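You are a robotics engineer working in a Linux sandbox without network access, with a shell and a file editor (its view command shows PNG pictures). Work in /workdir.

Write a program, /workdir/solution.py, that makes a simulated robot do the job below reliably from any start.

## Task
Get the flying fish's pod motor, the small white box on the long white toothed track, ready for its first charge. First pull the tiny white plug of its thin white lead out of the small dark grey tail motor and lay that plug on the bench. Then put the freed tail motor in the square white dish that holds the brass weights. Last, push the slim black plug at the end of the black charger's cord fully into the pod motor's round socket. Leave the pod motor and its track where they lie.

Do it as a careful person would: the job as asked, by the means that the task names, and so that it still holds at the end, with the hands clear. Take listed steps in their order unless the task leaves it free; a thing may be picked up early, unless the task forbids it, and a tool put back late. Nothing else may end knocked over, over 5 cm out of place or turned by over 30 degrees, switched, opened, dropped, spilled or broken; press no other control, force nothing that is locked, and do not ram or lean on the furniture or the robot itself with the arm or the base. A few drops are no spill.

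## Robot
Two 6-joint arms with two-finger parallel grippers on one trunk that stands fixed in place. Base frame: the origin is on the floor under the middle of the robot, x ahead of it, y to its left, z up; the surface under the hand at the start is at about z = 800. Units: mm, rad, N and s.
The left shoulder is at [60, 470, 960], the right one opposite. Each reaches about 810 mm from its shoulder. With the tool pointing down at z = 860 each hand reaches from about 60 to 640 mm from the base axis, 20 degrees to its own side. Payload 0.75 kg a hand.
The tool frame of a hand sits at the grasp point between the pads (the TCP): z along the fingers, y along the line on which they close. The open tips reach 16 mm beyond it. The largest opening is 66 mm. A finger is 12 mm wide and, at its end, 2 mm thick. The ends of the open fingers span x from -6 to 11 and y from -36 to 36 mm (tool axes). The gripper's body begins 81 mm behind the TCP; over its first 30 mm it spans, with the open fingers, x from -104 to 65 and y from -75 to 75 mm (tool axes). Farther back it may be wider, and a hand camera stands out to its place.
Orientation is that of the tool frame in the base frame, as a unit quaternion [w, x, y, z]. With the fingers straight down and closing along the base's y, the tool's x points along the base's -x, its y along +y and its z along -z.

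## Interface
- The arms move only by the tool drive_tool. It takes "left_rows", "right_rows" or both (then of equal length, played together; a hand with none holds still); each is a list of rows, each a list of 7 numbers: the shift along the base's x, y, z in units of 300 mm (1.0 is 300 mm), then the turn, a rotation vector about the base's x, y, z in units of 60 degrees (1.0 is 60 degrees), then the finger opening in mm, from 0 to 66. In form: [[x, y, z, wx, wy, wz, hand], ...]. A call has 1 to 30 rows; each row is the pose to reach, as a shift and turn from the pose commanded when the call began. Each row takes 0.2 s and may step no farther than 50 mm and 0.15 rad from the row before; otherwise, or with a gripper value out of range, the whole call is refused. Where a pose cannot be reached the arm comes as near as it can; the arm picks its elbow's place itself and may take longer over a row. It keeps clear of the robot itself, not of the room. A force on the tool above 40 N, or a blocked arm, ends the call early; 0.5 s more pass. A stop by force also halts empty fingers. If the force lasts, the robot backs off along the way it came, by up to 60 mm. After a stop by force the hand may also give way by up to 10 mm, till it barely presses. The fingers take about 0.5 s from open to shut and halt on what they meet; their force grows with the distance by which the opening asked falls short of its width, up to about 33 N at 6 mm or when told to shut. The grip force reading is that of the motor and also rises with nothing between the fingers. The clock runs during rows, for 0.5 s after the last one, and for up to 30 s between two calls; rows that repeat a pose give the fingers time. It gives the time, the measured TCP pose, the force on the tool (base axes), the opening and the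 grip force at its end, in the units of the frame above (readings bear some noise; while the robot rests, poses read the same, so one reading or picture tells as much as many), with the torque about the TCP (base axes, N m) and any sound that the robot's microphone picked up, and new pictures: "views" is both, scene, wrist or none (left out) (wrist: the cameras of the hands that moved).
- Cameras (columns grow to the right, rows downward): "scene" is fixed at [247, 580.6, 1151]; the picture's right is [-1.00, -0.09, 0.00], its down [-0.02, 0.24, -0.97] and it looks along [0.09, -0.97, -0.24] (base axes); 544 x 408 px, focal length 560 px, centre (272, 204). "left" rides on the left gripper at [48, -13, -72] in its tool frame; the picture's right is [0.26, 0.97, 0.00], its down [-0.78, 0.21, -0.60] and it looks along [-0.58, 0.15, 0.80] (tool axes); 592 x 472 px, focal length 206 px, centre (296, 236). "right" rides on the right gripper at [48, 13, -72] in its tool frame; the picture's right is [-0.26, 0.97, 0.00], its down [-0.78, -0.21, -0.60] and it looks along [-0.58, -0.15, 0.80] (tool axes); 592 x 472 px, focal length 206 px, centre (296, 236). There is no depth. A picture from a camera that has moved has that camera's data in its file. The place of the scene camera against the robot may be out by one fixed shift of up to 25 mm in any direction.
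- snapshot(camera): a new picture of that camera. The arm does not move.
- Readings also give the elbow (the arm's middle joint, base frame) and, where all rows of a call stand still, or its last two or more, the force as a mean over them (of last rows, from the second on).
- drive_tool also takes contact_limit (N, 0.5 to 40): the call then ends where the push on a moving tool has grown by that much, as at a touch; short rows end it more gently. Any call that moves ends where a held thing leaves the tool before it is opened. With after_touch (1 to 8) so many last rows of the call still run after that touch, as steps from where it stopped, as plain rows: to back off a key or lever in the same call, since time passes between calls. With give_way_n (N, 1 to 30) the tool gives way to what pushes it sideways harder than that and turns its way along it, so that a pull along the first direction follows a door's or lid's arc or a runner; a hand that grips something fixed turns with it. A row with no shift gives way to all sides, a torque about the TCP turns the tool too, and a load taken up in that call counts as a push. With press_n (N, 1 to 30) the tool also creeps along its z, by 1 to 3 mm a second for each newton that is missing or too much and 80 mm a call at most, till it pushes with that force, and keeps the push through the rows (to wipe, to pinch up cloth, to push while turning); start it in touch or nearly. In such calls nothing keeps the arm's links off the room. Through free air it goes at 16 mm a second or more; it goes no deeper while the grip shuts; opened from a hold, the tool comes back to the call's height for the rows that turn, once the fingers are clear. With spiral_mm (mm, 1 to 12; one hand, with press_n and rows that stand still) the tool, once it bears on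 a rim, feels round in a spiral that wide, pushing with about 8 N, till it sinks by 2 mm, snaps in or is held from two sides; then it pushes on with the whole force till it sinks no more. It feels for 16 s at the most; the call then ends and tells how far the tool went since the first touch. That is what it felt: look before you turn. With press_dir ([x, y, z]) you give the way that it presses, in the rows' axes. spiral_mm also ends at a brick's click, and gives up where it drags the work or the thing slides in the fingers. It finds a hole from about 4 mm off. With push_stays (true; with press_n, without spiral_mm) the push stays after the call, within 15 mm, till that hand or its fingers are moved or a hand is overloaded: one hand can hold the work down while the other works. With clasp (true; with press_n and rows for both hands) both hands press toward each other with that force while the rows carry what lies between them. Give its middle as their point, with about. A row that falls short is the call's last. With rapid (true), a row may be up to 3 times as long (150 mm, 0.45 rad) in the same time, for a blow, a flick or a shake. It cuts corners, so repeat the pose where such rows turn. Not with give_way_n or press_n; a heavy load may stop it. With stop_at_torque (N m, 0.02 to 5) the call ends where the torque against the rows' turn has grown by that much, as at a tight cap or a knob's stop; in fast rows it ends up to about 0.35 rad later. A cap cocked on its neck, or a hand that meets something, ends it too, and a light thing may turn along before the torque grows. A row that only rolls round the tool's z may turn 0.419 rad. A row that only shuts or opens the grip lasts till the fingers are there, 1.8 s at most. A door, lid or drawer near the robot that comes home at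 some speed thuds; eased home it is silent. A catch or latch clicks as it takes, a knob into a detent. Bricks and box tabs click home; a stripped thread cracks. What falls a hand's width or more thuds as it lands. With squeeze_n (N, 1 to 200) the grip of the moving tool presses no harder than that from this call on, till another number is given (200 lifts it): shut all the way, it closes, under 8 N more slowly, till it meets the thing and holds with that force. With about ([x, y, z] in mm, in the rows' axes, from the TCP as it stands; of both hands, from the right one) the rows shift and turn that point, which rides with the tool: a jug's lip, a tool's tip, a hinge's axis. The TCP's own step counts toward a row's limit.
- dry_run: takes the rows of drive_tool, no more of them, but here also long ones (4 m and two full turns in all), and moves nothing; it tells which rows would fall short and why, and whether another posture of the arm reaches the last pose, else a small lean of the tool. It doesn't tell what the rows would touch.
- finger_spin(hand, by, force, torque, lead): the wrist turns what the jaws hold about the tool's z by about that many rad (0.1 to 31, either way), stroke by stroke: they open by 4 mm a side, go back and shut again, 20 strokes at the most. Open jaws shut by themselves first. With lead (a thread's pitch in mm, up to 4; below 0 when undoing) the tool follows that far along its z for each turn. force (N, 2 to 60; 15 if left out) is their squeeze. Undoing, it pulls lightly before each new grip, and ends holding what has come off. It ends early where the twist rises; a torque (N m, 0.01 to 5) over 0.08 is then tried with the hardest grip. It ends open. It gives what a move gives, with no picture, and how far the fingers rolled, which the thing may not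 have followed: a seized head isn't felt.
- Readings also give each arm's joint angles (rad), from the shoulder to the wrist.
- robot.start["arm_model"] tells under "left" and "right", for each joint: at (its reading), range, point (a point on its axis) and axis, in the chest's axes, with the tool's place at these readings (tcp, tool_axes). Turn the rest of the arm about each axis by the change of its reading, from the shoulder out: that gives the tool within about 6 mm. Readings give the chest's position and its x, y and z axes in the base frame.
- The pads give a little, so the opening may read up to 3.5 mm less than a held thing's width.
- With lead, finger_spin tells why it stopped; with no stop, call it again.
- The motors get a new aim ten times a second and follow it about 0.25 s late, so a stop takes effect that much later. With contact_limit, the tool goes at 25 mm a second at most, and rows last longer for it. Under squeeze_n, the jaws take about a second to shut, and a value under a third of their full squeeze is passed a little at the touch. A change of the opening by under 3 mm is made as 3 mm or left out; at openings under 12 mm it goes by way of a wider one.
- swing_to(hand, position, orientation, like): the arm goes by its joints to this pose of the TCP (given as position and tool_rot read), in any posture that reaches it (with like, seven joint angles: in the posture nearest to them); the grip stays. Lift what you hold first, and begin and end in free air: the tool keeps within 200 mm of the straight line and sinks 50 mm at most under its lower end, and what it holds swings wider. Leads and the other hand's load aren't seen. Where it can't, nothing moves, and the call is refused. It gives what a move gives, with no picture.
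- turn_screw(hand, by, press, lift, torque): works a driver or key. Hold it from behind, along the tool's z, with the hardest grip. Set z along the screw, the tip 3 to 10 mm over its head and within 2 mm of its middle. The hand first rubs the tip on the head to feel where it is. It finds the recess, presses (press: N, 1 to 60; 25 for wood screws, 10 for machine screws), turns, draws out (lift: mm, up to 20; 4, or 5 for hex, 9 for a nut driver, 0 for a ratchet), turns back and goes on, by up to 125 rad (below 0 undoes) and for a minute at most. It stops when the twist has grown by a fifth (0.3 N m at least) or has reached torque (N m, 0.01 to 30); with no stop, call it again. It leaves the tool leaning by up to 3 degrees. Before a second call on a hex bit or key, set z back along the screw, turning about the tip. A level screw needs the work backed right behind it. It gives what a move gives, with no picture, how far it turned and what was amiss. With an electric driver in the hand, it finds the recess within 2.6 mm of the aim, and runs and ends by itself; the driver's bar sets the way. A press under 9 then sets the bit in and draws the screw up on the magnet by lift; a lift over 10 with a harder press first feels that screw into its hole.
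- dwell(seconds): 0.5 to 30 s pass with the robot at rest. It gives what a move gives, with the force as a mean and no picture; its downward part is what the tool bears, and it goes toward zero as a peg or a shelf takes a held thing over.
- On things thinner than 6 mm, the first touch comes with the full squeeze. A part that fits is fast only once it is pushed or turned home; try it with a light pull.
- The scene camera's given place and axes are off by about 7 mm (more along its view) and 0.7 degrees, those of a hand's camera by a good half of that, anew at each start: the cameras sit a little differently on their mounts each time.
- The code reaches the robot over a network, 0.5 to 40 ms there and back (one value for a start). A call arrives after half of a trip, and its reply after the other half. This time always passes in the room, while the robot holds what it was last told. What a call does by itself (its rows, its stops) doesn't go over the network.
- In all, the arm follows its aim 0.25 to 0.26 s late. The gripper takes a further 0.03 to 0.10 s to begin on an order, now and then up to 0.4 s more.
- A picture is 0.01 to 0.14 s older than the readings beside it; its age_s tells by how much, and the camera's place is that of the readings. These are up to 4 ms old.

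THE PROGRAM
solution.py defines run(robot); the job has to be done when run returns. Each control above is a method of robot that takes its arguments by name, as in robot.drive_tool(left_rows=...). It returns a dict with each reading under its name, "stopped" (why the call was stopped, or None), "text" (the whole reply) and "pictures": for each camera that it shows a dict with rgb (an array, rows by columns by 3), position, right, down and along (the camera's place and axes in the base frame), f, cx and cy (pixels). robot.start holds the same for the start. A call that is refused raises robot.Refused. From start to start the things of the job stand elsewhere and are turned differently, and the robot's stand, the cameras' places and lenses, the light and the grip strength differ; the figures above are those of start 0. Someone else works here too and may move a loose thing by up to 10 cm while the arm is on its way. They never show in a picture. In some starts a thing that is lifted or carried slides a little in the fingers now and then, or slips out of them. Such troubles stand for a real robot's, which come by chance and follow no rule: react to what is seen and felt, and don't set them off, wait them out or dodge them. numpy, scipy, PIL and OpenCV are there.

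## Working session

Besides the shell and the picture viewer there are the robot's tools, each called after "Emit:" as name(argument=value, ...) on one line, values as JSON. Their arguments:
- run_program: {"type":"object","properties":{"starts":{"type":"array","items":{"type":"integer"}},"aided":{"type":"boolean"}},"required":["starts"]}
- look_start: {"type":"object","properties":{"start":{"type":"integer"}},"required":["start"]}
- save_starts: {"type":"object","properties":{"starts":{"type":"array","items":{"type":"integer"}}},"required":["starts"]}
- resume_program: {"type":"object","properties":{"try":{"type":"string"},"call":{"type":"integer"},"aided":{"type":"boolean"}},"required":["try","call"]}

Start 0 reads:
clock: 0.0
left_position: [288.6, 29.3, 1062.1]
left_tool_rot: [-0.003, 0.001, 1.0, 0.007]
left_wrist_force: [0.4, -0.5, 0.1]
left_torque: [-0.08, 0.01, -0.01]
left_grip_width: 66.1
left_grip_force: 0.2
left_joint angles: [1.093, 0.562, 0.0, 0.74, 0.0, 1.855, 1.091]
left_elbow: [157.0, 282.9, 1181.8]
right_position: [305.5, -287.1, 1137.3]
right_tool_rot: [-0.002, 0.0, 1.0, -0.004]
right_wrist_force: [-0.3, 0.3, -1.0]
right_torque: [0.02, 0.0, 0.0]
right_grip_width: 66.1
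right_grip_force: 0.1
right_joint angles: [0.644, -0.141, 0.0, 1.471, -0.003, 1.82, 0.642]
right_elbow: [73.0, -460.1, 1265.1]
chest position: [0.1, -0.0, 960.0]
chest axes: [[1.0, 0.0, 0.0], [0.0, 1.0, 0.0], [0.0, 0.0, 1.0]]
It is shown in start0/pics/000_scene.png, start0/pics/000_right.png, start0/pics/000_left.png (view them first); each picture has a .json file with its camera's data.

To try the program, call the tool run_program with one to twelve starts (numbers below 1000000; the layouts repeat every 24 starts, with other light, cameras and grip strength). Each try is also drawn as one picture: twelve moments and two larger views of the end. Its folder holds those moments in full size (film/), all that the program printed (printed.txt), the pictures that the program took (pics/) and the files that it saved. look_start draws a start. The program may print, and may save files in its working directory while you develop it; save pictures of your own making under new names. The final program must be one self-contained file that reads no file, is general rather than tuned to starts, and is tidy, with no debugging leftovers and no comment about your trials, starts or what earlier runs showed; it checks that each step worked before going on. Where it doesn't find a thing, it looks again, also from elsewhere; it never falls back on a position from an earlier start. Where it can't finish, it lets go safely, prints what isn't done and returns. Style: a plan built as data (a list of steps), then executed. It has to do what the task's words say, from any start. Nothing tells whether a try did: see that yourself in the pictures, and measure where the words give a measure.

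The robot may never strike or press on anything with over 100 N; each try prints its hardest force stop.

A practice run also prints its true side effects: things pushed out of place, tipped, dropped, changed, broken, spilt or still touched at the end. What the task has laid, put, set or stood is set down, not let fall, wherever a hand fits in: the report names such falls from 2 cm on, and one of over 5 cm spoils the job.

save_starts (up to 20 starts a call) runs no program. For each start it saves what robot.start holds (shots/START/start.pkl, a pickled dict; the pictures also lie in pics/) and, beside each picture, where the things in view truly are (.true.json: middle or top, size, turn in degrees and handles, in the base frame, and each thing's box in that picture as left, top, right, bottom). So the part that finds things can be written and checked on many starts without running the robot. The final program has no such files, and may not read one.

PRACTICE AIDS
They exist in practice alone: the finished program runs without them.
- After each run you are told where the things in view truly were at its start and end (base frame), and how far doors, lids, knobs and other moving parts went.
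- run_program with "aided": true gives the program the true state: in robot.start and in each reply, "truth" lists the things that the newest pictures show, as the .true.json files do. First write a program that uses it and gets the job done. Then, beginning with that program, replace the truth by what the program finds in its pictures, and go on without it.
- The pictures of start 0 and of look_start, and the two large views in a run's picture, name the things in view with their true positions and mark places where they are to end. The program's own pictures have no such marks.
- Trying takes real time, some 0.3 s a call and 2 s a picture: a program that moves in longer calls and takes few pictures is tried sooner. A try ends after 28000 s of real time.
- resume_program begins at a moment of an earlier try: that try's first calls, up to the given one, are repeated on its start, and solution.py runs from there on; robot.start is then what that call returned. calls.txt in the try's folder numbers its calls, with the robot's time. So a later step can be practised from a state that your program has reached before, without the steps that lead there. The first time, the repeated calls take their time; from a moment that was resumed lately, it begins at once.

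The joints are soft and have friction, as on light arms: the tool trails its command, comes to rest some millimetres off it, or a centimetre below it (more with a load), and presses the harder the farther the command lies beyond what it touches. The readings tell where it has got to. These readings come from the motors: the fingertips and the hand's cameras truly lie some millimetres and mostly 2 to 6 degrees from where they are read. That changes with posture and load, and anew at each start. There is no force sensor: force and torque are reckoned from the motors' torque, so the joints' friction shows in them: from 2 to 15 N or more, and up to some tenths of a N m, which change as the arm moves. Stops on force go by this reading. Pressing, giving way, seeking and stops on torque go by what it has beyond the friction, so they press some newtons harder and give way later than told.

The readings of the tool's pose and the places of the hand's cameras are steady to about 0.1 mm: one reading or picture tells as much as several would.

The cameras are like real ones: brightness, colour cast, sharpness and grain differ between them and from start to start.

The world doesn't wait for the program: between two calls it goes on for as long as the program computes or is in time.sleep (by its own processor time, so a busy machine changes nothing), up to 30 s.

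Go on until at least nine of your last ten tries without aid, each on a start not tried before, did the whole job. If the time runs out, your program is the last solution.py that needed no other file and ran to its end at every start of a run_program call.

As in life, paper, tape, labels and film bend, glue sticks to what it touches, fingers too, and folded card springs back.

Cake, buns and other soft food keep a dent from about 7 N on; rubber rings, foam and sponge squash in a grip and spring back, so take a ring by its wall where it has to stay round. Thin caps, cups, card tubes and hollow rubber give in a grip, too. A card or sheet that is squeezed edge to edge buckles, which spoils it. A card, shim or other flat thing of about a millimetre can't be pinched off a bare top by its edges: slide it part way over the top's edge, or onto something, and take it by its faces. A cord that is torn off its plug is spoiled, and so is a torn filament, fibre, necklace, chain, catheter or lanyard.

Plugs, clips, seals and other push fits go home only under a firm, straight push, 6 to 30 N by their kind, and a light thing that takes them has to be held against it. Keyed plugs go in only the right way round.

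```bash
cd /workdir; ls -laR . | head -50; cat start0/pics/*.json; nproc; free -g; python3 -c "import cv2, scipy, numpy; print(cv2.__version__, scipy.__version__, numpy.__version__)"
```

```text
.:
total 16
drwxr-xr-x  4 agent agent 4096 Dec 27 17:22 .
drwxr-xr-x 22 root  root  4096 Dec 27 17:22 ..
drwxr-xr-x  2 agent agent 4096 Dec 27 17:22 pics
drwxr-xr-x  3 agent agent 4096 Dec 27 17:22 start0

./pics:
total 8
drwxr-xr-x 2 agent agent 4096 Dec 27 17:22 .
drwxr-xr-x 4 agent agent 4096 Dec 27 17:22 ..

./start0:
total 12
drwxr-xr-x 3 agent agent 4096 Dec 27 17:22 .
drwxr-xr-x 4 agent agent 4096 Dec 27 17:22 ..
drwxr-xr-x 2 agent agent 4096 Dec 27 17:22 pics

./start0/pics:
total 1044
drwxr-xr-x 2 agent agent   4096 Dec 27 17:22 .
drwxr-xr-x 3 agent agent   4096 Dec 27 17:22 ..
-rw-r--r-- 1 agent agent    195 Jan  1  1970 000_left.json
-rw-r--r-- 1 agent agent 341834 Jan  1  1970 000_left.png
-rw-r--r-- 1 agent agent    198 Jan  1  1970 000_right.json
-rw-r--r-- 1 agent agent 407805 Jan  1  1970 000_right.png
-rw-r--r-- 1 agent agent    196 Jan  1  1970 000_scene.json
-rw-r--r-- 1 agent agent 294172 Jan  1  1970 000_scene.png
{"position": [240.6, 15.2, 1134.5], "right": [-0.2534, 0.9672, 0.0173], "down": [0.7805, 0.1938, 0.5943], "along": [0.5714, 0.1641, -0.8041], "f": 206.5, "cx": 296.0, "cy": 236.0, "age_s": 0.031}{"position": [257.4, -273.1, 1209.9], "right": [0.2578, 0.9662, -0.0059], "down": [0.7779, -0.2039, 0.5943], "along": [0.573, -0.1577, -0.8042], "f": 206.5, "cx": 296.0, "cy": 236.0, "age_s": 0.028}{"position": [247.0, 580.6, 1151.0], "right": [-0.996, -0.0892, 0.0], "down": [-0.0216, 0.2417, -0.9701], "along": [0.0865, -0.9662, -0.2427], "f": 560.5, "cx": 272.0, "cy": 204.0, "age_s": 0.026}2
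               total        used        free      shared  buff/cache   available
Mem:               3           0           3           0           0           3
Swap:              0           0           0
4.12.0 1.16.1 2.3.5
```

View /workdir/start0/pics/000_scene.png

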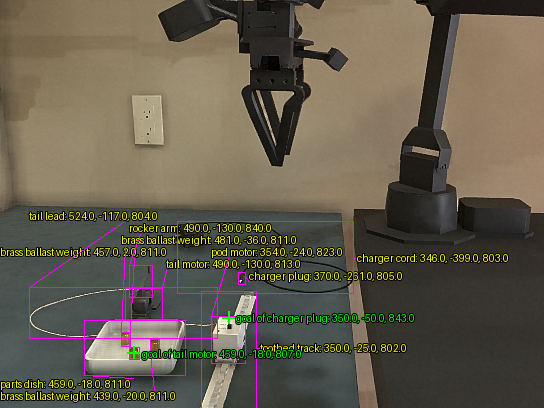

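View /workdir/start0/pics/000_right.png

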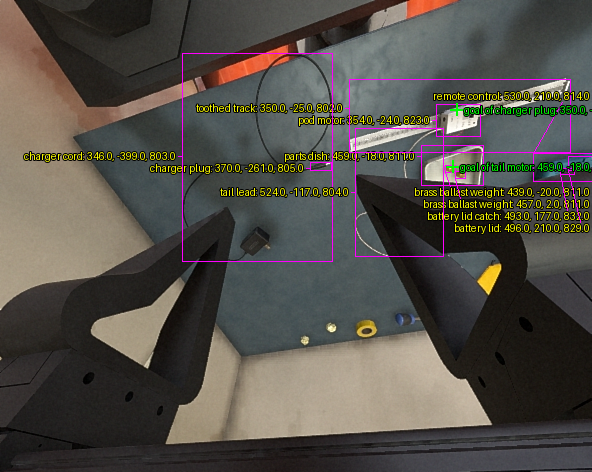

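View /workdir/start0/pics/000_left.png

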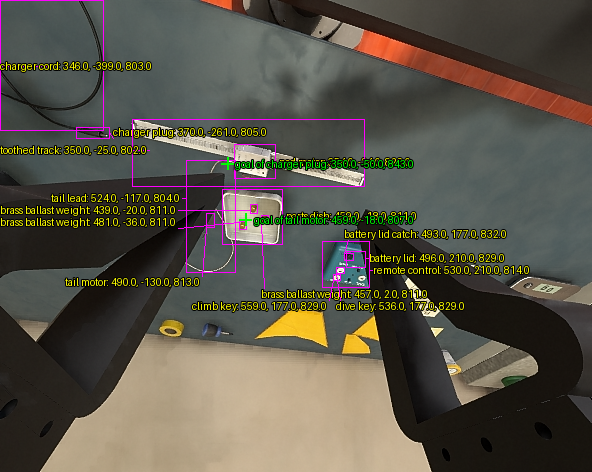

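Emit:
save_starts(starts=[0,1,2,3,4,5,6,7,8,9,10,11,12,13,14,15,16,17,18,19])

```text
shots/0: start.pkl, pics/000_scene.true.json, pics/000_right.true.json, pics/000_left.true.json
shots/1: start.pkl, pics/000_scene.true.json, pics/000_right.true.json, pics/000_left.true.json
shots/2: start.pkl, pics/000_scene.true.json, pics/000_right.true.json, pics/000_left.true.json
shots/3: start.pkl, pics/000_scene.true.json, pics/000_right.true.json, pics/000_left.true.json
shots/4: start.pkl, pics/000_scene.true.json, pics/000_right.true.json, pics/000_left.true.json
shots/5: start.pkl, pics/000_scene.true.json, pics/000_right.true.json, pics/000_left.true.json
shots/6: start.pkl, pics/000_scene.true.json, pics/000_right.true.json, pics/000_left.true.json
shots/7: start.pkl, pics/000_scene.true.json, pics/000_right.true.json, pics/000_left.true.json
shots/8: start.pkl, pics/000_scene.true.json, pics/000_right.true.json, pics/000_left.true.json
shots/9: start.pkl, pics/000_scene.true.json, pics/000_right.true.json, pics/000_left.true.json
shots/10: start.pkl, pics/000_scene.true.json, pics/000_right.true.json, pics/000_left.true.json
shots/11: start.pkl, pics/000_scene.true.json, pics/000_right.true.json, pics/000_left.true.json
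shots/12: start.pkl, pics/000_scene.true.json, pics/000_right.true.json, pics/000_left.true.json
shots/13: start.pkl, pics/000_scene.true.json, pics/000_right.true.json, pics/000_left.true.json
shots/14: start.pkl, pics/000_scene.true.json, pics/000_right.true.json, pics/000_left.true.json
shots/15: start.pkl, pics/000_scene.true.json, pics/000_right.true.json, pics/000_left.true.json
shots/16: start.pkl, pics/000_scene.true.json, pics/000_right.true.json, pics/000_left.true.json
shots/17: start.pkl, pics/000_scene.true.json, pics/000_right.true.json, pics/000_left.true.json
shots/18: start.pkl, pics/000_scene.true.json, pics/000_right.true.json, pics/000_left.true.json
shots/19: start.pkl, pics/000_scene.true.json, pics/000_right.true.json, pics/000_left.true.json
```

Emit:
save_starts(starts=[20,21,22,23])

```text
shots/20: start.pkl, pics/000_scene.true.json, pics/000_right.true.json, pics/000_left.true.json
shots/21: start.pkl, pics/000_scene.true.json, pics/000_right.true.json, pics/000_left.true.json
shots/22: start.pkl, pics/000_scene.true.json, pics/000_right.true.json, pics/000_left.true.json
shots/23: start.pkl, pics/000_scene.true.json, pics/000_right.true.json, pics/000_left.true.json
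```

```bash
cd /workdir; ls shots/0 shots/0/pics; cat shots/0/pics/000_left.true.json; echo; python3 -c "
import pickle
d=pickle.load(open('shots/0/start.pkl','rb'))
for k,v in d.items():
    if k!='pictures': print(k, ':', v)
"
```

```text
shots/0:
pics
start.pkl

shots/0/pics:
000_left.json
000_left.png
000_left.true.json
000_right.json
000_right.png
000_right.true.json
000_scene.json
000_scene.png
000_scene.true.json
{"time_s": 0.0, "things": [{"name": "tail motor", "centre": [490.0, -130.0, 813.0], "size": [32.0, 26.0, 76.0], "yaw": 0.0, "tilt": 90, "foot_top_z": [800.0, 826.0], "box": [206, 213, 214, 227]}, {"name": "parts dish", "centre": [459.0, -18.0, 811.0], "size": [100.0, 100.0, 22.0], "yaw": 95.0, "tilt": 0, "foot_top_z": [800.0, 822.0], "box": [222, 189, 282, 244]}, {"name": "charger plug", "centre": [370.0, -261.0, 805.0], "size": [9.0, 9.0, 40.0], "yaw": 0.0, "tilt": 90, "foot_top_z": [800.0, 809.0], "box": [76, 127, 109, 138]}, {"name": "pod motor", "centre": [354.0, -24.0, 823.0], "size": [41.0, 41.0, 53.0], "yaw": 0.0, "tilt": 90, "foot_top_z": [802.0, 844.0], "box": [234, 144, 275, 178]}, {"name": "toothed track", "centre": [350.0, -25.0, 802.0], "moves": "slides", "axis": [0.0, -1.0, 0.0], "now": -0.0, "shut_open": [-130.0, 140.0], "box": [132, 119, 364, 186]}, {"name": "brass ballast weight", "centre": [439.0, -20.0, 811.0], "size": [11.0, 11.0, 14.0], "yaw": 95.0, "tilt": 0, "foot_top_z": [804.0, 818.0], "box": [250, 204, 257, 213]}, {"name": "brass ballast weight", "centre": [457.0, 2.0, 811.0], "size": [11.0, 11.0, 14.0], "yaw": 95.0, "tilt": 0, "foot_top_z": [804.0, 818.0], "box": [261, 215, 268, 223]}, {"name": "brass ballast weight", "centre": [481.0, -36.0, 811.0], "size": [11.0, 11.0, 14.0], "yaw": 95.0, "tilt": 0, "foot_top_z": [804.0, 818.0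], "box": [239, 221, 246, 229]}, {"name": "rocker arm", "centre": [490.0, -130.0, 840.0], "moves": "turns", "axis": [0.0, -1.0, 0.0], "pivot": [490.0, -130.0, 831.0], "now": 0.0, "shut_open": [0.0, 35.0]}, {"name": "battery lid catch", "centre": [493.0, 177.0, 832.0], "handles": [[493.0, 175.0, 835.0]], "moves": "slides", "axis": [0.0, -1.0, 0.0], "now": 0.0, "shut_open": [0.0, 7.0], "box": [344, 253, 353, 260]}, {"name": "charger cord", "centre": [346.0, -399.0, 803.0], "corners": [[277.0, -223.0, 802.0], [195.0, -271.0, 801.0], [428.0, -589.0, 802.0], [541.0, -524.0, 812.0]], "top_z": 818.0, "box": [0, 0, 103, 130]}, {"name": "battery lid", "centre": [496.0, 210.0, 829.0], "handles": [[476.0, 210.0, 830.0]], "moves": "turns", "axis": [0.0, 1.0, 0.0], "pivot": [515.0, 210.0, 830.0], "now": -0.0, "shut_open": [0.0, 105.0], "box": [346, 251, 365, 267]}, {"name": "dive key", "centre": [536.0, 177.0, 829.0], "handles": [[536.0, 177.0, 832.0]], "moves": "slides", "axis": [0.0, 0.0, -1.0], "now": -0.0, "shut_open": [0.0, 2.0], "box": [336, 267, 344, 273]}, {"name": "tail lead", "centre": [524.0, -117.0, 804.0], "corners": [[623.0, -78.0, 801.0], [357.0, -51.0, 830.0], [367.0, -80.0, 818.0], [613.0, -167.0, 801.0]], "top_z": 830.0, "box": [186, 160, 235, 272]}, {"name": "climb key", "centre": [559.0, 177.0, 829.0], "handles": [[559.0, 177.0, 832.0]], "moves": "slides", "axis": [0.0, 0.0, -1.0], "now": -0.0, "shut_open": [0.0, 2.0], "box": [333, 274, 340, 280]}, {"name": "remote control", "centre": [530.0, 210.0, 814.0], "size": [120.0, 104.0, 28.0], "yaw": -90.0, "tilt": 0, "foot_top_z": [800.0, 828.0], "box": [322, 241, 369, 287]}]}
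stopped : None
text : clock: 0.0
left_position: [288.6, 29.3, 1062.1]
left_tool_rot: [-0.003, 0.001, 1.0, 0.007]
left_wrist_force: [0.4, -0.5, 0.1]
left_torque: [-0.08, 0.01, -0.01]
left_grip_width: 66.1
left_grip_force: 0.2
left_joint angles: [1.093, 0.562, 0.0, 0.74, 0.0, 1.855, 1.091]
left_elbow: [157.0, 282.9, 1181.8]
right_position: [305.5, -287.1, 1137.3]
right_tool_rot: [-0.002, 0.0, 1.0, -0.004]
right_wrist_force: [-0.3, 0.3, -1.0]
right_torque: [0.02, 0.0, 0.0]
right_grip_width: 66.1
right_grip_force: 0.1
right_joint angles: [0.644, -0.141, 0.0, 1.471, -0.003, 1.82, 0.642]
right_elbow: [73.0, -460.1, 1265.1]
chest position: [0.1, -0.0, 960.0]
chest axes: [[1.0, 0.0, 0.0], [0.0, 1.0, 0.0], [0.0, 0.0, 1.0]]
clock : 0.0
left_position : [288.6, 29.3, 1062.1]
left_tool_rot : [-0.003, 0.001, 1.0, 0.007]
left_wrist_force : [0.4, -0.5, 0.1]
left_torque : [-0.08, 0.01, -0.01]
left_grip_width : 66.1
left_grip_force : 0.2
left_joint angles : [1.093, 0.562, 0.0, 0.74, 0.0, 1.855, 1.091]
left_elbow : [157.0, 282.9, 1181.8]
right_position : [305.5, -287.1, 1137.3]
right_tool_rot : [-0.002, 0.0, 1.0, -0.004]
right_wrist_force : [-0.3, 0.3, -1.0]
right_torque : [0.02, 0.0, 0.0]
right_grip_width : 66.1
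right_grip_force : 0.1
right_joint angles : [0.644, -0.141, 0.0, 1.471, -0.003, 1.82, 0.642]
right_elbow : [73.0, -460.1, 1265.1]
chest position : [0.1, -0.0, 960.0]
chest axes : [[1.0, 0.0, 0.0], [0.0, 1.0, 0.0], [0.0, 0.0, 1.0]]
arm_model : {'left': {'at': [1.09258, 0.562, 0.0, 0.74002, 0.00035, 1.85494, 1.09031], 'range': [[-3.05433, 3.05433], [-1.81514, 1.22173], [0.0, 0.0], [0.03491, 3.10669], [-3.05433, 3.05433], [-1.8326, 2.19911], [-3.05433, 3.05433]], 'point': [[60.0, 470.0, -48.1], [60.0, 470.0, 0.0], [60.0, 470.0, 0.0], [156.8, 283.3, 222.1], [245.5, 112.1, 275.2], [289.9, 26.5, 301.7], [289.1, 28.0, 197.0]], 'axis': [[0.0, 0.0, -1.0], [0.8878, 0.4603, 0.0], [0.0, 0.0, 0.0], [0.8878, 0.4603, 0.0], [-0.4437, 0.8559, -0.2654], [0.8878, 0.4602, -0.0003], [0.0074, -0.0136, 0.9999]], 'slides': [False, False, False, False, False, False, False], 'tcp': [288.5, 29.3, 102.0], 'tool_axes': [[-1.0, 0.0014, 0.0066], [0.0015, 0.9999, 0.0136], [-0.0066, 0.0136, -0.9999]]}, 'right': {'at': [0.64315, -0.14224, 0.0, 1.47131, -0.00332, 1.8202, 0.64211], 'range': [[-3.05433, 3.05433], [-1.81514, 1.22173], [0.0, 0.0], [0.03491, 3.10669], [-3.05433, 3.05433], [-1.8326, 2.19911], [-3.05433, 3.05433]], 'point': [[60.0, -470.0, -48.0], [60.0, -470.0, 0.0], [60.0, -470.0, 0.0], [73.2, -460.1, 305.4], [228.5, -343.7, 353.3], [306.2, -285.4, 377.2], [305.8, -286.2, 272.5]], 'axis': [[0.0, 0.0, 1.0], [-0.5998, 0.8002, 0.0], [0.0, 0.0, 0.0], [-0.5998, 0.8002, 0.0], [0.7769, 0.5824, 0.2393], [-0.5991, 0.8006, -0.0032], [-0.0044, -0.0072, -1.0]], 'slides': [False, False, False, False, False, False, False], 'tcp': [305.4, -286.9, 177.5], 'tool_axes': [[-1.0, 0.0005, 0.0036], [0.0005, 1.0, -0.0072], [-0.0036, -0.0072, -1.0]]}}
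```

```bash
cd /workdir; cat > summ.py <<'E'
import json,pickle,glob
for s in range(24):
    T={}
    for c in ['scene','left','right']:
        for t in json.load(open(f'shots/{s}/pics/000_{c}.true.json'))['things']:
            T.setdefault(t['name'],t)
    d=pickle.load(open(f'shots/{s}/start.pkl','rb'))
    print('==',s,d['left_position'],d['right_position'],d['chest position'],d['pictures']['scene']['position'],d['pictures']['scene']['along'])
    for n in ['tail motor','parts dish','charger plug','pod motor','toothed track','rocker arm','remote control','tail lead','charger cord']:
        t=T.get(n)
        if t: print('   ',n,{k:v for k,v in t.items() if k in('centre','yaw','axis','corners','foot_top_z','pivot')})
    print('   other',[n for n in T if n not in ['tail motor','parts dish','charger plug','pod motor','toothed track','rocker arm','remote control','tail lead','charger cord','brass ballast weight','battery lid catch','battery lid','dive key','climb key']])
E
python3 summ.py
```

```text
== 0 [288.6, 29.3, 1062.1] [305.5, -287.1, 1137.3] [0.1, -0.0, 960.0] [ 247.   580.6 1151. ] [ 0.0865 -0.9662 -0.2427]
    tail motor {'centre': [490.0, -130.0, 813.0], 'yaw': 0.0, 'foot_top_z': [800.0, 826.0]}
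    parts dish {'centre': [459.0, -18.0, 811.0], 'yaw': 95.0, 'foot_top_z': [800.0, 822.0]}
    charger plug {'centre': [370.0, -261.0, 805.0], 'yaw': 0.0, 'foot_top_z': [800.0, 809.0]}
    pod motor {'centre': [354.0, -24.0, 823.0], 'yaw': 0.0, 'foot_top_z': [802.0, 844.0]}
    toothed track {'centre': [350.0, -25.0, 802.0], 'axis': [0.0, -1.0, 0.0]}
    rocker arm {'centre': [490.0, -130.0, 840.0], 'axis': [0.0, -1.0, 0.0], 'pivot': [490.0, -130.0, 831.0]}
    remote control {'centre': [530.0, 210.0, 814.0], 'yaw': -90.0, 'foot_top_z': [800.0, 828.0]}
    tail lead {'centre': [524.0, -117.0, 804.0], 'corners': [[623.0, -78.0, 801.0], [357.0, -51.0, 830.0], [367.0, -80.0, 818.0], [613.0, -167.0, 801.0]]}
    charger cord {'centre': [346.0, -399.0, 803.0], 'corners': [[277.0, -223.0, 802.0], [195.0, -271.0, 801.0], [428.0, -589.0, 802.0], [541.0, -524.0, 812.0]]}
   other []
== 1 [280.2, 74.6, 1055.0] [296.3, -194.5, 1098.2] [0.0, 0.0, 960.0] [ 839.8  825.4 1375.9] [-0.4807 -0.7764 -0.4076]
    tail motor {'centre': [490.0, -80.0, 813.0], 'yaw': 0.0, 'foot_top_z': [800.0, 826.0]}
    parts dish {'centre': [458.0, 76.0, 811.0], 'yaw': -76.0, 'foot_top_z': [800.0, 822.0]}
    charger plug {'centre': [370.0, -211.0, 805.0], 'yaw': 0.0, 'foot_top_z': [800.0, 809.0]}
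    pod motor {'centre': [354.0, 26.0, 823.0], 'yaw': 0.0, 'foot_top_z': [802.0, 844.0]}
    toothed track {'centre': [350.0, 25.0, 802.0], 'axis': [0.0, -1.0, 0.0]}
    rocker arm {'centre': [490.0, -80.0, 840.0], 'axis': [0.0, -1.0, 0.0], 'pivot': [490.0, -80.0, 831.0]}
    remote control {'centre': [530.0, 260.0, 814.0], 'yaw': -90.0, 'foot_top_z': [800.0, 828.0]}
    tail lead {'centre': [521.0, -62.0, 804.0], 'corners': [[617.0, -19.0, 801.0], [357.0, -1.0, 830.0], [496.0, -149.0, 809.0], [611.0, -110.0, 801.0]]}
    charger cord {'centre': [346.0, -349.0, 803.0], 'corners': [[277.0, -173.0, 802.0], [195.0, -221.0, 801.0], [428.0, -539.0, 802.0], [541.0, -474.0, 812.0]]}
   other []
== 2 [328.7, 131.4, 1029.8] [304.2, -181.7, 1090.1] [-0.0, -0.2, 959.9] [ 299.4  721.3 1107.8] [ 0.1297 -0.9749 -0.1808]
    tail motor {'centre': [540.0, -80.0, 813.0], 'yaw': 0.0, 'foot_top_z': [800.0, 826.0]}
    parts dish {'centre': [540.0, 112.0, 811.0], 'yaw': -74.0, 'foot_top_z': [800.0, 822.0]}
    charger plug {'centre': [420.0, -211.0, 805.0], 'yaw': 0.0, 'foot_top_z': [800.0, 809.0]}
    pod motor {'centre': [404.0, 26.0, 823.0], 'yaw': 0.0, 'foot_top_z': [802.0, 844.0]}
    toothed track {'centre': [400.0, 25.0, 802.0], 'axis': [0.0, -1.0, 0.0]}
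    rocker arm {'centre': [540.0, -80.0, 840.0], 'axis': [0.0, -1.0, 0.0], 'pivot': [540.0, -80.0, 831.0]}
    remote control {'centre': [580.0, 260.0, 814.0], 'yaw': -90.0, 'foot_top_z': [800.0, 828.0]}
    charger cord {'centre': [396.0, -349.0, 803.0], 'corners': [[327.0, -173.0, 802.0], [245.0, -221.0, 801.0], [478.0, -539.0, 802.0], [591.0, -474.0, 812.0]]}
   other ['remote power switch']
== 3 [352.0, 40.6, 1027.2] [348.5, -231.3, 1030.4] [0.0, 0.1, 960.2] [-285.1 -484.5 1184.2] [ 0.7865  0.5574 -0.2658]
    tail motor {'centre': [490.0, -130.0, 813.0], 'yaw': 0.0, 'foot_top_z': [800.0, 826.0]}
    parts dish {'centre': [494.0, 79.0, 811.0], 'yaw': 80.0, 'foot_top_z': [800.0, 822.0]}
    charger plug {'centre': [370.0, -261.0, 805.0], 'yaw': 0.0, 'foot_top_z': [800.0, 809.0]}
    pod motor {'centre': [354.0, -24.0, 823.0], 'yaw': 0.0, 'foot_top_z': [802.0, 844.0]}
    toothed track {'centre': [350.0, -25.0, 802.0], 'axis': [0.0, -1.0, 0.0]}
    rocker arm {'centre': [490.0, -130.0, 840.0], 'axis': [0.0, -1.0, 0.0], 'pivot': [490.0, -130.0, 831.0]}
    tail lead {'centre': [524.0, -111.0, 804.0], 'corners': [[621.0, -70.0, 801.0], [357.0, -51.0, 830.0], [497.0, -198.0, 809.0], [619.0, -154.0, 801.0]]}
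    charger cord {'centre': [346.0, -399.0, 803.0], 'corners': [[277.0, -223.0, 802.0], [195.0, -271.0, 801.0], [428.0, -589.0, 802.0], [541.0, -524.0, 812.0]]}
   other ['pod power switch']
== 4 [332.1, 123.0, 1029.5] [384.1, -264.7, 1030.1] [-0.1, -0.0, 959.9] [-271.6 -506.  1152.1] [ 0.7677  0.6016 -0.2206]
    tail motor {'centre': [490.0, -80.0, 813.0], 'yaw': 0.0, 'foot_top_z': [800.0, 826.0]}
    parts dish {'centre': [460.0, 104.0, 811.0], 'yaw': 52.0, 'foot_top_z': [800.0, 822.0]}
    charger plug {'centre': [370.0, -211.0, 805.0], 'yaw': 0.0, 'foot_top_z': [800.0, 809.0]}
    pod motor {'centre': [354.0, 26.0, 823.0], 'yaw': 0.0, 'foot_top_z': [802.0, 844.0]}
    toothed track {'centre': [350.0, 25.0, 802.0], 'axis': [0.0, -1.0, 0.0]}
    rocker arm {'centre': [490.0, -80.0, 840.0], 'axis': [0.0, -1.0, 0.0], 'pivot': [490.0, -80.0, 831.0]}
    remote control {'centre': [530.0, 260.0, 814.0], 'yaw': -90.0, 'foot_top_z': [800.0, 828.0]}
    charger cord {'centre': [346.0, -349.0, 803.0], 'corners': [[277.0, -173.0, 802.0], [195.0, -221.0, 801.0], [428.0, -539.0, 802.0], [541.0, -474.0, 812.0]]}
   other ['battery charger']
== 5 [287.5, 38.4, 1084.5] [382.7, -342.6, 1051.1] [0.0, 0.0, 960.0] [ 711.4  594.3 1238.2] [-0.4441 -0.7834 -0.4348]
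    tail motor {'centre': [490.0, -130.0, 813.0], 'yaw': 0.0, 'foot_top_z': [800.0, 826.0]}
    parts dish {'centre': [595.0, 81.0, 811.0], 'yaw': -2.0, 'foot_top_z': [800.0, 822.0]}
    charger plug {'centre': [370.0, -261.0, 805.0], 'yaw': 0.0, 'foot_top_z': [800.0, 809.0]}
    pod motor {'centre': [354.0, -24.0, 823.0], 'yaw': 0.0, 'foot_top_z': [802.0, 844.0]}
    toothed track {'centre': [350.0, -25.0, 802.0], 'axis': [0.0, -1.0, 0.0]}
    rocker arm {'centre': [490.0, -130.0, 840.0], 'axis': [0.0, -1.0, 0.0], 'pivot': [490.0, -130.0, 831.0]}
    tail lead {'centre': [522.0, -113.0, 804.0], 'corners': [[618.0, -71.0, 801.0], [357.0, -51.0, 830.0], [497.0, -198.0, 809.0], [614.0, -162.0, 801.0]]}
    charger cord {'centre': [346.0, -399.0, 803.0], 'corners': [[277.0, -223.0, 802.0], [195.0, -271.0, 801.0], [428.0, -589.0, 802.0], [541.0, -524.0, 812.0]]}
   other ['tail lead plug', 'battery charger', 'remote power switch']
== 6 [346.8, 71.6, 1028.4] [296.4, -194.0, 1131.0] [0.0, 0.1, 960.0] [-265.6 -498.2 1208.5] [ 0.7621  0.5744 -0.2986]
    tail motor {'centre': [490.0, -130.0, 813.0], 'yaw': 0.0, 'foot_top_z': [800.0, 826.0]}
    parts dish {'centre': [488.0, 77.0, 811.0], 'yaw': 174.0, 'foot_top_z': [800.0, 822.0]}
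    charger plug {'centre': [370.0, -261.0, 805.0], 'yaw': 0.0, 'foot_top_z': [800.0, 809.0]}
    pod motor {'centre': [354.0, -24.0, 823.0], 'yaw': 0.0, 'foot_top_z': [802.0, 844.0]}
    toothed track {'centre': [350.0, -25.0, 802.0], 'axis': [0.0, -1.0, 0.0]}
    rocker arm {'centre': [490.0, -130.0, 840.0], 'axis': [0.0, -1.0, 0.0], 'pivot': [490.0, -130.0, 831.0]}
    remote control {'centre': [530.0, 210.0, 814.0], 'yaw': -90.0, 'foot_top_z': [800.0, 828.0]}
   other ['tail right key', 'tail left key']
== 7 [354.0, 19.6, 1027.6] [329.9, -258.1, 1113.9] [-0.0, 0.0, 960.1] [ 260.6  631.6 1093.4] [ 0.133  -0.9762 -0.1715]
    tail motor {'centre': [490.0, -130.0, 813.0], 'yaw': 0.0, 'foot_top_z': [800.0, 826.0]}
    parts dish {'centre': [457.0, 12.0, 811.0], 'yaw': 38.0, 'foot_top_z': [800.0, 822.0]}
    charger plug {'centre': [370.0, -261.0, 805.0], 'yaw': 0.0, 'foot_top_z': [800.0, 809.0]}
    pod motor {'centre': [354.0, -24.0, 823.0], 'yaw': 0.0, 'foot_top_z': [802.0, 844.0]}
    toothed track {'centre': [350.0, -25.0, 802.0], 'axis': [0.0, -1.0, 0.0]}
    rocker arm {'centre': [490.0, -130.0, 840.0], 'axis': [0.0, -1.0, 0.0], 'pivot': [490.0, -130.0, 831.0]}
    remote control {'centre': [530.0, 210.0, 814.0], 'yaw': -90.0, 'foot_top_z': [800.0, 828.0]}
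    tail lead {'centre': [521.0, -114.0, 804.0], 'corners': [[611.0, -68.0, 801.0], [357.0, -51.0, 830.0], [501.0, -203.0, 807.0], [606.0, -170.0, 801.0]]}
   other ['remote power switch']
== 8 [288.3, 34.0, 1070.7] [361.2, -307.4, 1056.7] [-0.0, -0.1, 960.1] [-302.3 -475.4 1182.6] [ 0.8168  0.5161 -0.258 ]
    tail motor {'centre': [490.0, -130.0, 813.0], 'yaw': 0.0, 'foot_top_z': [800.0, 826.0]}
    parts dish {'centre': [498.0, 44.0, 811.0], 'yaw': -172.0, 'foot_top_z': [800.0, 822.0]}
    charger plug {'centre': [370.0, -261.0, 805.0], 'yaw': 0.0, 'foot_top_z': [800.0, 809.0]}
    pod motor {'centre': [354.0, -24.0, 823.0], 'yaw': 0.0, 'foot_top_z': [802.0, 844.0]}
    toothed track {'centre': [350.0, -25.0, 802.0], 'axis': [0.0, -1.0, 0.0]}
    rocker arm {'centre': [490.0, -130.0, 840.0], 'axis': [0.0, -1.0, 0.0], 'pivot': [490.0, -130.0, 831.0]}
    tail lead {'centre': [522.0, -113.0, 804.0], 'corners': [[618.0, -71.0, 801.0], [357.0, -51.0, 830.0], [497.0, -198.0, 809.0], [614.0, -162.0, 801.0]]}
    charger cord {'centre': [346.0, -399.0, 803.0], 'corners': [[277.0, -223.0, 802.0], [195.0, -271.0, 801.0], [428.0, -589.0, 802.0], [541.0, -524.0, 812.0]]}
   other ['pod power switch', 'battery charger']
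== 9 [281.5, 68.1, 1049.3] [399.4, -300.8, 1067.8] [0.0, 0.2, 960.0] [-306.8 -442.2 1237.8] [ 0.8241  0.4653 -0.3231]
    tail motor {'centre': [490.0, -130.0, 813.0], 'yaw': 0.0, 'foot_top_z': [800.0, 826.0]}
    parts dish {'centre': [475.0, 63.0, 811.0], 'yaw': 164.0, 'foot_top_z': [800.0, 822.0]}
    charger plug {'centre': [370.0, -261.0, 805.0], 'yaw': 0.0, 'foot_top_z': [800.0, 809.0]}
    pod motor {'centre': [354.0, -24.0, 823.0], 'yaw': 0.0, 'foot_top_z': [802.0, 844.0]}
    toothed track {'centre': [350.0, -25.0, 802.0], 'axis': [0.0, -1.0, 0.0]}
    rocker arm {'centre': [490.0, -130.0, 840.0], 'axis': [0.0, -1.0, 0.0], 'pivot': [490.0, -130.0, 831.0]}
    tail lead {'centre': [520.0, -113.0, 804.0], 'corners': [[546.0, -40.0, 801.0], [357.0, -58.0, 830.0], [526.0, -211.0, 801.0], [632.0, -109.0, 801.0]]}
    charger cord {'centre': [346.0, -399.0, 803.0], 'corners': [[277.0, -223.0, 802.0], [195.0, -271.0, 801.0], [428.0, -589.0, 802.0], [541.0, -524.0, 812.0]]}
   other ['pod power switch', 'battery charger']
== 10 [348.6, 60.4, 1028.3] [336.0, -249.6, 1078.2] [0.2, -0.1, 960.1] [ 551.6  600.5 1217.5] [-0.3247 -0.8546 -0.4053]
    tail motor {'centre': [490.0, -130.0, 813.0], 'yaw': 0.0, 'foot_top_z': [800.0, 826.0]}
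    parts dish {'centre': [477.0, 54.0, 811.0], 'yaw': -163.0, 'foot_top_z': [800.0, 822.0]}
    charger plug {'centre': [370.0, -261.0, 805.0], 'yaw': 0.0, 'foot_top_z': [800.0, 809.0]}
    pod motor {'centre': [354.0, -24.0, 823.0], 'yaw': 0.0, 'foot_top_z': [802.0, 844.0]}
    toothed track {'centre': [350.0, -25.0, 802.0], 'axis': [0.0, -1.0, 0.0]}
    rocker arm {'centre': [490.0, -130.0, 840.0], 'axis': [0.0, -1.0, 0.0], 'pivot': [490.0, -130.0, 831.0]}
    remote control {'centre': [530.0, 210.0, 814.0], 'yaw': -90.0, 'foot_top_z': [800.0, 828.0]}
    charger cord {'centre': [346.0, -399.0, 803.0], 'corners': [[277.0, -223.0, 802.0], [195.0, -271.0, 801.0], [428.0, -589.0, 802.0], [541.0, -524.0, 812.0]]}
   other ['pod power switch']
== 11 [284.2, 59.0, 1073.3] [293.8, -197.6, 1129.1] [0.0, -0.1, 960.1] [ 299.3  672.  1193.4] [ 0.0833 -0.9516 -0.2957]
    tail motor {'centre': [490.0, -130.0, 813.0], 'yaw': 0.0, 'foot_top_z': [800.0, 826.0]}
    parts dish {'centre': [555.0, 72.0, 811.0], 'yaw': -1.0, 'foot_top_z': [800.0, 822.0]}
    charger plug {'centre': [370.0, -261.0, 805.0], 'yaw': 0.0, 'foot_top_z': [800.0, 809.0]}
    pod motor {'centre': [354.0, -24.0, 823.0], 'yaw': 0.0, 'foot_top_z': [802.0, 844.0]}
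    toothed track {'centre': [350.0, -25.0, 802.0], 'axis': [0.0, -1.0, 0.0]}
    rocker arm {'centre': [490.0, -130.0, 840.0], 'axis': [0.0, -1.0, 0.0], 'pivot': [490.0, -130.0, 831.0]}
    remote control {'centre': [530.0, 210.0, 814.0], 'yaw': -90.0, 'foot_top_z': [800.0, 828.0]}
    charger cord {'centre': [346.0, -399.0, 803.0], 'corners': [[277.0, -223.0, 802.0], [195.0, -271.0, 801.0], [428.0, -589.0, 802.0], [541.0, -524.0, 812.0]]}
   other ['remote power switch']
== 12 [284.7, 55.9, 1068.5] [340.2, -243.1, 1097.2] [-0.1, -0.0, 960.1] [-238.  -513.9 1250.1] [ 0.7209  0.5959 -0.3539]
    tail motor {'centre': [490.0, -130.0, 813.0], 'yaw': 0.0, 'foot_top_z': [800.0, 826.0]}
    parts dish {'centre': [478.0, 60.0, 811.0], 'yaw': -127.0, 'foot_top_z': [800.0, 822.0]}
    charger plug {'centre': [370.0, -261.0, 805.0], 'yaw': 0.0, 'foot_top_z': [800.0, 809.0]}
    pod motor {'centre': [354.0, -24.0, 823.0], 'yaw': 0.0, 'foot_top_z': [802.0, 844.0]}
    toothed track {'centre': [350.0, -25.0, 802.0], 'axis': [0.0, -1.0, 0.0]}
    rocker arm {'centre': [490.0, -130.0, 840.0], 'axis': [0.0, -1.0, 0.0], 'pivot': [490.0, -130.0, 831.0]}
    tail lead {'centre': [524.0, -111.0, 804.0], 'corners': [[621.0, -70.0, 801.0], [357.0, -51.0, 830.0], [497.0, -198.0, 809.0], [619.0, -154.0, 801.0]]}
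    charger cord {'centre': [346.0, -399.0, 803.0], 'corners': [[277.0, -223.0, 802.0], [195.0, -271.0, 801.0], [428.0, -589.0, 802.0], [541.0, -524.0, 812.0]]}
   other ['pod power switch', 'battery charger']
== 13 [284.3, 59.0, 1062.1] [340.4, -243.6, 1030.5] [0.1, -0.1, 960.0] [-257.  -483.5 1253.9] [ 0.7441  0.5649 -0.3566]
    tail motor {'centre': [490.0, -130.0, 813.0], 'yaw': 0.0, 'foot_top_z': [800.0, 826.0]}
    parts dish {'centre': [458.0, 1.0, 811.0], 'yaw': -41.0, 'foot_top_z': [800.0, 822.0]}
    charger plug {'centre': [370.0, -261.0, 805.0], 'yaw': 0.0, 'foot_top_z': [800.0, 809.0]}
    pod motor {'centre': [354.0, -24.0, 823.0], 'yaw': 0.0, 'foot_top_z': [802.0, 844.0]}
    toothed track {'centre': [350.0, -25.0, 802.0], 'axis': [0.0, -1.0, 0.0]}
    rocker arm {'centre': [490.0, -130.0, 840.0], 'axis': [0.0, -1.0, 0.0], 'pivot': [490.0, -130.0, 831.0]}
    tail lead {'centre': [521.0, -114.0, 804.0], 'corners': [[611.0, -68.0, 801.0], [357.0, -51.0, 830.0], [501.0, -203.0, 807.0], [606.0, -170.0, 801.0]]}
    charger cord {'centre': [346.0, -399.0, 803.0], 'corners': [[277.0, -223.0, 802.0], [195.0, -271.0, 801.0], [428.0, -589.0, 802.0], [541.0, -524.0, 812.0]]}
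   other ['pod power switch']
== 14 [350.5, 54.4, 1027.7] [296.2, -194.4, 1098.5] [-0.1, -0.2, 960.0] [ 642.4  571.7 1110.7] [-0.4537 -0.8628 -0.2231]
    tail motor {'centre': [490.0, -130.0, 813.0], 'yaw': 0.0, 'foot_top_z': [800.0, 826.0]}
    parts dish {'centre': [487.0, 11.0, 811.0], 'yaw': -146.0, 'foot_top_z': [800.0, 822.0]}
    charger plug {'centre': [370.0, -261.0, 805.0], 'yaw': 0.0, 'foot_top_z': [800.0, 809.0]}
    pod motor {'centre': [354.0, -24.0, 823.0], 'yaw': 0.0, 'foot_top_z': [802.0, 844.0]}
    toothed track {'centre': [350.0, -25.0, 802.0], 'axis': [0.0, -1.0, 0.0]}
    rocker arm {'centre': [490.0, -130.0, 840.0], 'axis': [0.0, -1.0, 0.0], 'pivot': [490.0, -130.0, 831.0]}
    remote control {'centre': [530.0, 210.0, 814.0], 'yaw': -90.0, 'foot_top_z': [800.0, 828.0]}
    tail lead {'centre': [521.0, -112.0, 804.0], 'corners': [[617.0, -69.0, 801.0], [357.0, -51.0, 830.0], [496.0, -199.0, 809.0], [611.0, -160.0, 801.0]]}
    charger cord {'centre': [346.0, -399.0, 803.0], 'corners': [[277.0, -223.0, 802.0], [195.0, -271.0, 801.0], [428.0, -589.0, 802.0], [541.0, -524.0, 812.0]]}
   other []
== 15 [353.5, 27.7, 1027.3] [296.8, -193.5, 1089.1] [0.0, -0.0, 959.9] [-265.8 -477.6 1251.9] [ 0.7609  0.5456 -0.3512]
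    tail motor {'centre': [490.0, -130.0, 813.0], 'yaw': 0.0, 'foot_top_z': [800.0, 826.0]}
    parts dish {'centre': [458.0, 60.0, 811.0], 'yaw': -108.0, 'foot_top_z': [800.0, 822.0]}
    charger plug {'centre': [370.0, -261.0, 805.0], 'yaw': 0.0, 'foot_top_z': [800.0, 809.0]}
    pod motor {'centre': [354.0, -24.0, 823.0], 'yaw': 0.0, 'foot_top_z': [802.0, 844.0]}
    toothed track {'centre': [350.0, -25.0, 802.0], 'axis': [0.0, -1.0, 0.0]}
    rocker arm {'centre': [490.0, -130.0, 840.0], 'axis': [0.0, -1.0, 0.0], 'pivot': [490.0, -130.0, 831.0]}
    remote control {'centre': [530.0, 210.0, 814.0], 'yaw': -90.0, 'foot_top_z': [800.0, 828.0]}
    tail lead {'centre': [520.0, -113.0, 804.0], 'corners': [[546.0, -40.0, 801.0], [357.0, -58.0, 830.0], [526.0, -211.0, 801.0], [632.0, -109.0, 801.0]]}
   other ['tail right key']
== 16 [341.1, 96.1, 1028.7] [426.1, -287.8, 1029.7] [-0.0, -0.0, 960.0] [ 158.   701.6 1138.8] [ 0.263  -0.9371 -0.2295]
    tail motor {'centre': [490.0, -80.0, 813.0], 'yaw': 0.0, 'foot_top_z': [800.0, 826.0]}
    parts dish {'centre': [494.0, 114.0, 811.0], 'yaw': -139.0, 'foot_top_z': [800.0, 822.0]}
    charger plug {'centre': [370.0, -211.0, 805.0], 'yaw': 0.0, 'foot_top_z': [800.0, 809.0]}
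    pod motor {'centre': [354.0, 26.0, 823.0], 'yaw': 0.0, 'foot_top_z': [802.0, 844.0]}
    toothed track {'centre': [350.0, 25.0, 802.0], 'axis': [0.0, -1.0, 0.0]}
    rocker arm {'centre': [490.0, -80.0, 840.0], 'axis': [0.0, -1.0, 0.0], 'pivot': [490.0, -80.0, 831.0]}
    charger cord {'centre': [346.0, -349.0, 803.0], 'corners': [[277.0, -173.0, 802.0], [195.0, -221.0, 801.0], [428.0, -539.0, 802.0], [541.0, -474.0, 812.0]]}
   other ['tail lead plug', 'battery charger', 'remote power switch']
== 17 [288.7, 26.9, 1056.5] [395.1, -332.6, 1076.3] [0.2, 0.1, 959.9] [ 824.3  788.1 1426.3] [-0.4593 -0.7627 -0.4554]
    tail motor {'centre': [490.0, -130.0, 813.0], 'yaw': 0.0, 'foot_top_z': [800.0, 826.0]}
    parts dish {'centre': [501.0, 26.0, 811.0], 'yaw': -70.0, 'foot_top_z': [800.0, 822.0]}
    charger plug {'centre': [370.0, -261.0, 805.0], 'yaw': 0.0, 'foot_top_z': [800.0, 809.0]}
    pod motor {'centre': [354.0, -24.0, 823.0], 'yaw': 0.0, 'foot_top_z': [802.0, 844.0]}
    toothed track {'centre': [350.0, -25.0, 802.0], 'axis': [0.0, -1.0, 0.0]}
    rocker arm {'centre': [490.0, -130.0, 840.0], 'axis': [0.0, -1.0, 0.0], 'pivot': [490.0, -130.0, 831.0]}
    tail lead {'centre': [524.0, -111.0, 804.0], 'corners': [[621.0, -70.0, 801.0], [357.0, -51.0, 830.0], [497.0, -198.0, 809.0], [619.0, -154.0, 801.0]]}
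    charger cord {'centre': [346.0, -399.0, 803.0], 'corners': [[277.0, -223.0, 802.0], [195.0, -271.0, 801.0], [428.0, -589.0, 802.0], [541.0, -524.0, 812.0]]}
   other ['tail lead plug', 'battery charger']
== 18 [282.8, 65.0, 1063.7] [304.3, -181.9, 1072.5] [0.0, 0.1, 960.0] [ 811.3  928.1 1142.9] [-0.4576 -0.8705 -0.181 ]
    tail motor {'centre': [490.0, -80.0, 813.0], 'yaw': 0.0, 'foot_top_z': [800.0, 826.0]}
    parts dish {'centre': [447.0, 119.0, 811.0], 'yaw': -176.0, 'foot_top_z': [800.0, 822.0]}
    charger plug {'centre': [370.0, -211.0, 805.0], 'yaw': 0.0, 'foot_top_z': [800.0, 809.0]}
    pod motor {'centre': [354.0, 26.0, 823.0], 'yaw': 0.0, 'foot_top_z': [802.0, 844.0]}
    toothed track {'centre': [350.0, 25.0, 802.0], 'axis': [0.0, -1.0, 0.0]}
    rocker arm {'centre': [490.0, -80.0, 840.0], 'axis': [0.0, -1.0, 0.0], 'pivot': [490.0, -80.0, 831.0]}
    tail lead {'centre': [520.0, -63.0, 804.0], 'corners': [[546.0, 10.0, 801.0], [357.0, -8.0, 830.0], [526.0, -161.0, 801.0], [632.0, -59.0, 801.0]]}
    charger cord {'centre': [346.0, -349.0, 803.0], 'corners': [[277.0, -173.0, 802.0], [195.0, -221.0, 801.0], [428.0, -539.0, 802.0], [541.0, -474.0, 812.0]]}
   other ['pod power switch', 'battery charger']
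== 19 [351.8, 41.1, 1027.6] [331.4, -255.9, 1121.4] [-0.1, -0.1, 960.0] [ 306.4  635.1 1200.9] [ 0.1384 -0.9346 -0.3277]
    tail motor {'centre': [490.0, -130.0, 813.0], 'yaw': 0.0, 'foot_top_z': [800.0, 826.0]}
    parts dish {'centre': [488.0, 30.0, 811.0], 'yaw': -53.0, 'foot_top_z': [800.0, 822.0]}
    charger plug {'centre': [370.0, -261.0, 805.0], 'yaw': 0.0, 'foot_top_z': [800.0, 809.0]}
    pod motor {'centre': [354.0, -24.0, 823.0], 'yaw': 0.0, 'foot_top_z': [802.0, 844.0]}
    toothed track {'centre': [350.0, -25.0, 802.0], 'axis': [0.0, -1.0, 0.0]}
    rocker arm {'centre': [490.0, -130.0, 840.0], 'axis': [0.0, -1.0, 0.0], 'pivot': [490.0, -130.0, 831.0]}
    remote control {'centre': [530.0, 210.0, 814.0], 'yaw': -90.0, 'foot_top_z': [800.0, 828.0]}
    tail lead {'centre': [520.0, -113.0, 804.0], 'corners': [[546.0, -40.0, 801.0], [357.0, -58.0, 830.0], [526.0, -211.0, 801.0], [632.0, -109.0, 801.0]]}
    charger cord {'centre': [346.0, -399.0, 803.0], 'corners': [[277.0, -223.0, 802.0], [195.0, -271.0, 801.0], [428.0, -589.0, 802.0], [541.0, -524.0, 812.0]]}
   other []
== 20 [337.2, 109.3, 1028.6] [261.2, -126.0, 1095.1] [0.1, 0.1, 960.1] [-274.2 -463.7 1165.1] [ 0.768   0.5797 -0.2723]
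    tail motor {'centre': [490.0, -80.0, 813.0], 'yaw': 0.0, 'foot_top_z': [800.0, 826.0]}
    parts dish {'centre': [492.0, 117.0, 811.0], 'yaw': 108.0, 'foot_top_z': [800.0, 822.0]}
    charger plug {'centre': [370.0, -211.0, 805.0], 'yaw': 0.0, 'foot_top_z': [800.0, 809.0]}
    pod motor {'centre': [354.0, 26.0, 823.0], 'yaw': 0.0, 'foot_top_z': [802.0, 844.0]}
    toothed track {'centre': [350.0, 25.0, 802.0], 'axis': [0.0, -1.0, 0.0]}
    rocker arm {'centre': [490.0, -80.0, 840.0], 'axis': [0.0, -1.0, 0.0], 'pivot': [490.0, -80.0, 831.0]}
    remote control {'centre': [530.0, 260.0, 814.0], 'yaw': -90.0, 'foot_top_z': [800.0, 828.0]}
    tail lead {'centre': [521.0, -63.0, 804.0], 'corners': [[611.0, -17.0, 801.0], [357.0, -1.0, 830.0], [496.0, -149.0, 810.0], [607.0, -119.0, 801.0]]}
   other ['tail right key']
== 21 [344.4, 80.6, 1028.8] [284.8, -210.3, 1146.4] [-0.1, 0.0, 960.0] [-219.4 -528.1 1257.3] [ 0.6968  0.6169 -0.366 ]
    tail motor {'centre': [490.0, -130.0, 813.0], 'yaw': 0.0, 'foot_top_z': [800.0, 826.0]}
    parts dish {'centre': [484.0, 80.0, 811.0], 'yaw': 92.0, 'foot_top_z': [800.0, 822.0]}
    charger plug {'centre': [370.0, -261.0, 805.0], 'yaw': 0.0, 'foot_top_z': [800.0, 809.0]}
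    pod motor {'centre': [354.0, -24.0, 823.0], 'yaw': 0.0, 'foot_top_z': [802.0, 844.0]}
    toothed track {'centre': [350.0, -25.0, 802.0], 'axis': [0.0, -1.0, 0.0]}
    rocker arm {'centre': [490.0, -130.0, 840.0], 'axis': [0.0, -1.0, 0.0], 'pivot': [490.0, -130.0, 831.0]}
    remote control {'centre': [530.0, 210.0, 814.0], 'yaw': -90.0, 'foot_top_z': [800.0, 828.0]}
   other ['tail right key', 'tail left key']
== 22 [354.6, 16.8, 1027.2] [334.5, -323.4, 1080.7] [0.1, -0.1, 960.0] [ 654.7  874.3 1165. ] [-0.3467 -0.9162 -0.2007]
    tail motor {'centre': [490.0, -130.0, 813.0], 'yaw': 0.0, 'foot_top_z': [800.0, 826.0]}
    parts dish {'centre': [457.0, -13.0, 811.0], 'yaw': -177.0, 'foot_top_z': [800.0, 822.0]}
    charger plug {'centre': [370.0, -261.0, 805.0], 'yaw': 0.0, 'foot_top_z': [800.0, 809.0]}
    pod motor {'centre': [354.0, -24.0, 823.0], 'yaw': 0.0, 'foot_top_z': [802.0, 844.0]}
    toothed track {'centre': [350.0, -25.0, 802.0], 'axis': [0.0, -1.0, 0.0]}
    rocker arm {'centre': [490.0, -130.0, 840.0], 'axis': [0.0, -1.0, 0.0], 'pivot': [490.0, -130.0, 831.0]}
    tail lead {'centre': [523.0, -115.0, 804.0], 'corners': [[621.0, -75.0, 801.0], [357.0, -51.0, 830.0], [367.0, -80.0, 818.0], [608.0, -171.0, 801.0]]}
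    charger cord {'centre': [346.0, -399.0, 803.0], 'corners': [[277.0, -223.0, 802.0], [195.0, -271.0, 801.0], [428.0, -589.0, 802.0], [541.0, -524.0, 812.0]]}
   other ['pod power switch']
== 23 [289.8, 14.5, 1071.7] [294.6, -197.4, 1107.5] [-0.0, -0.1, 960.0] [ 672.9  526.9 1097.9] [-0.5078 -0.8349 -0.2123]
    tail motor {'centre': [490.0, -130.0, 813.0], 'yaw': 0.0, 'foot_top_z': [800.0, 826.0]}
    parts dish {'centre': [471.0, 7.0, 811.0], 'yaw': -173.0, 'foot_top_z': [800.0, 822.0]}
    charger plug {'centre': [370.0, -261.0, 805.0], 'yaw': 0.0, 'foot_top_z': [800.0, 809.0]}
    pod motor {'centre': [354.0, -24.0, 823.0], 'yaw': 0.0, 'foot_top_z': [802.0, 844.0]}
    toothed track {'centre': [350.0, -25.0, 802.0], 'axis': [0.0, -1.0, 0.0]}
    rocker arm {'centre': [490.0, -130.0, 840.0], 'axis': [0.0, -1.0, 0.0], 'pivot': [490.0, -130.0, 831.0]}
    remote control {'centre': [530.0, 210.0, 814.0], 'yaw': -90.0, 'foot_top_z': [800.0, 828.0]}
    tail lead {'centre': [521.0, -114.0, 804.0], 'corners': [[611.0, -68.0, 801.0], [357.0, -51.0, 830.0], [501.0, -203.0, 807.0], [606.0, -170.0, 801.0]]}
    charger cord {'centre': [346.0, -399.0, 803.0], 'corners': [[277.0, -223.0, 802.0], [195.0, -271.0, 801.0], [428.0, -589.0, 802.0], [541.0, -524.0, 812.0]]}
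   other []
```

```bash
cd /workdir; cat > mont.py <<'E'
import sys,cv2,numpy as np
def mont(files,cols,out,scale=1.0,labels=None):
    ims=[cv2.imread(f) if isinstance(f,str) else f for f in files]
    ims=[cv2.resize(i,None,fx=scale,fy=scale,interpolation=cv2.INTER_AREA if scale<1 else cv2.INTER_CUBIC) for i in ims]
    h=max(i.shape[0] for i in ims);w=max(i.shape[1] for i in ims)
    rows=(len(ims)+cols-1)//cols
    M=np.zeros((rows*h,cols*w,3),np.uint8)
    for k,i in enumerate(ims):
        if labels: cv2.putText(i,str(labels[k]),(4,16),0,0.5,(0,255,255),1)
        M[k//cols*h:k//cols*h+i.shape[0],k%cols*w:k%cols*w+i.shape[1]]=i
    cv2.imwrite(out,M)
E
mkdir -p v; python3 -c "
from mont import *
mont([f'shots/{s}/pics/000_scene.png' for s in range(12)],4,'v/a.png',0.9,list(range(12)))
mont([f'shots/{s}/pics/000_left.png' for s in range(6)],3,'v/b.png',1,list(range(12)))
"
```

```text
(no output)
```

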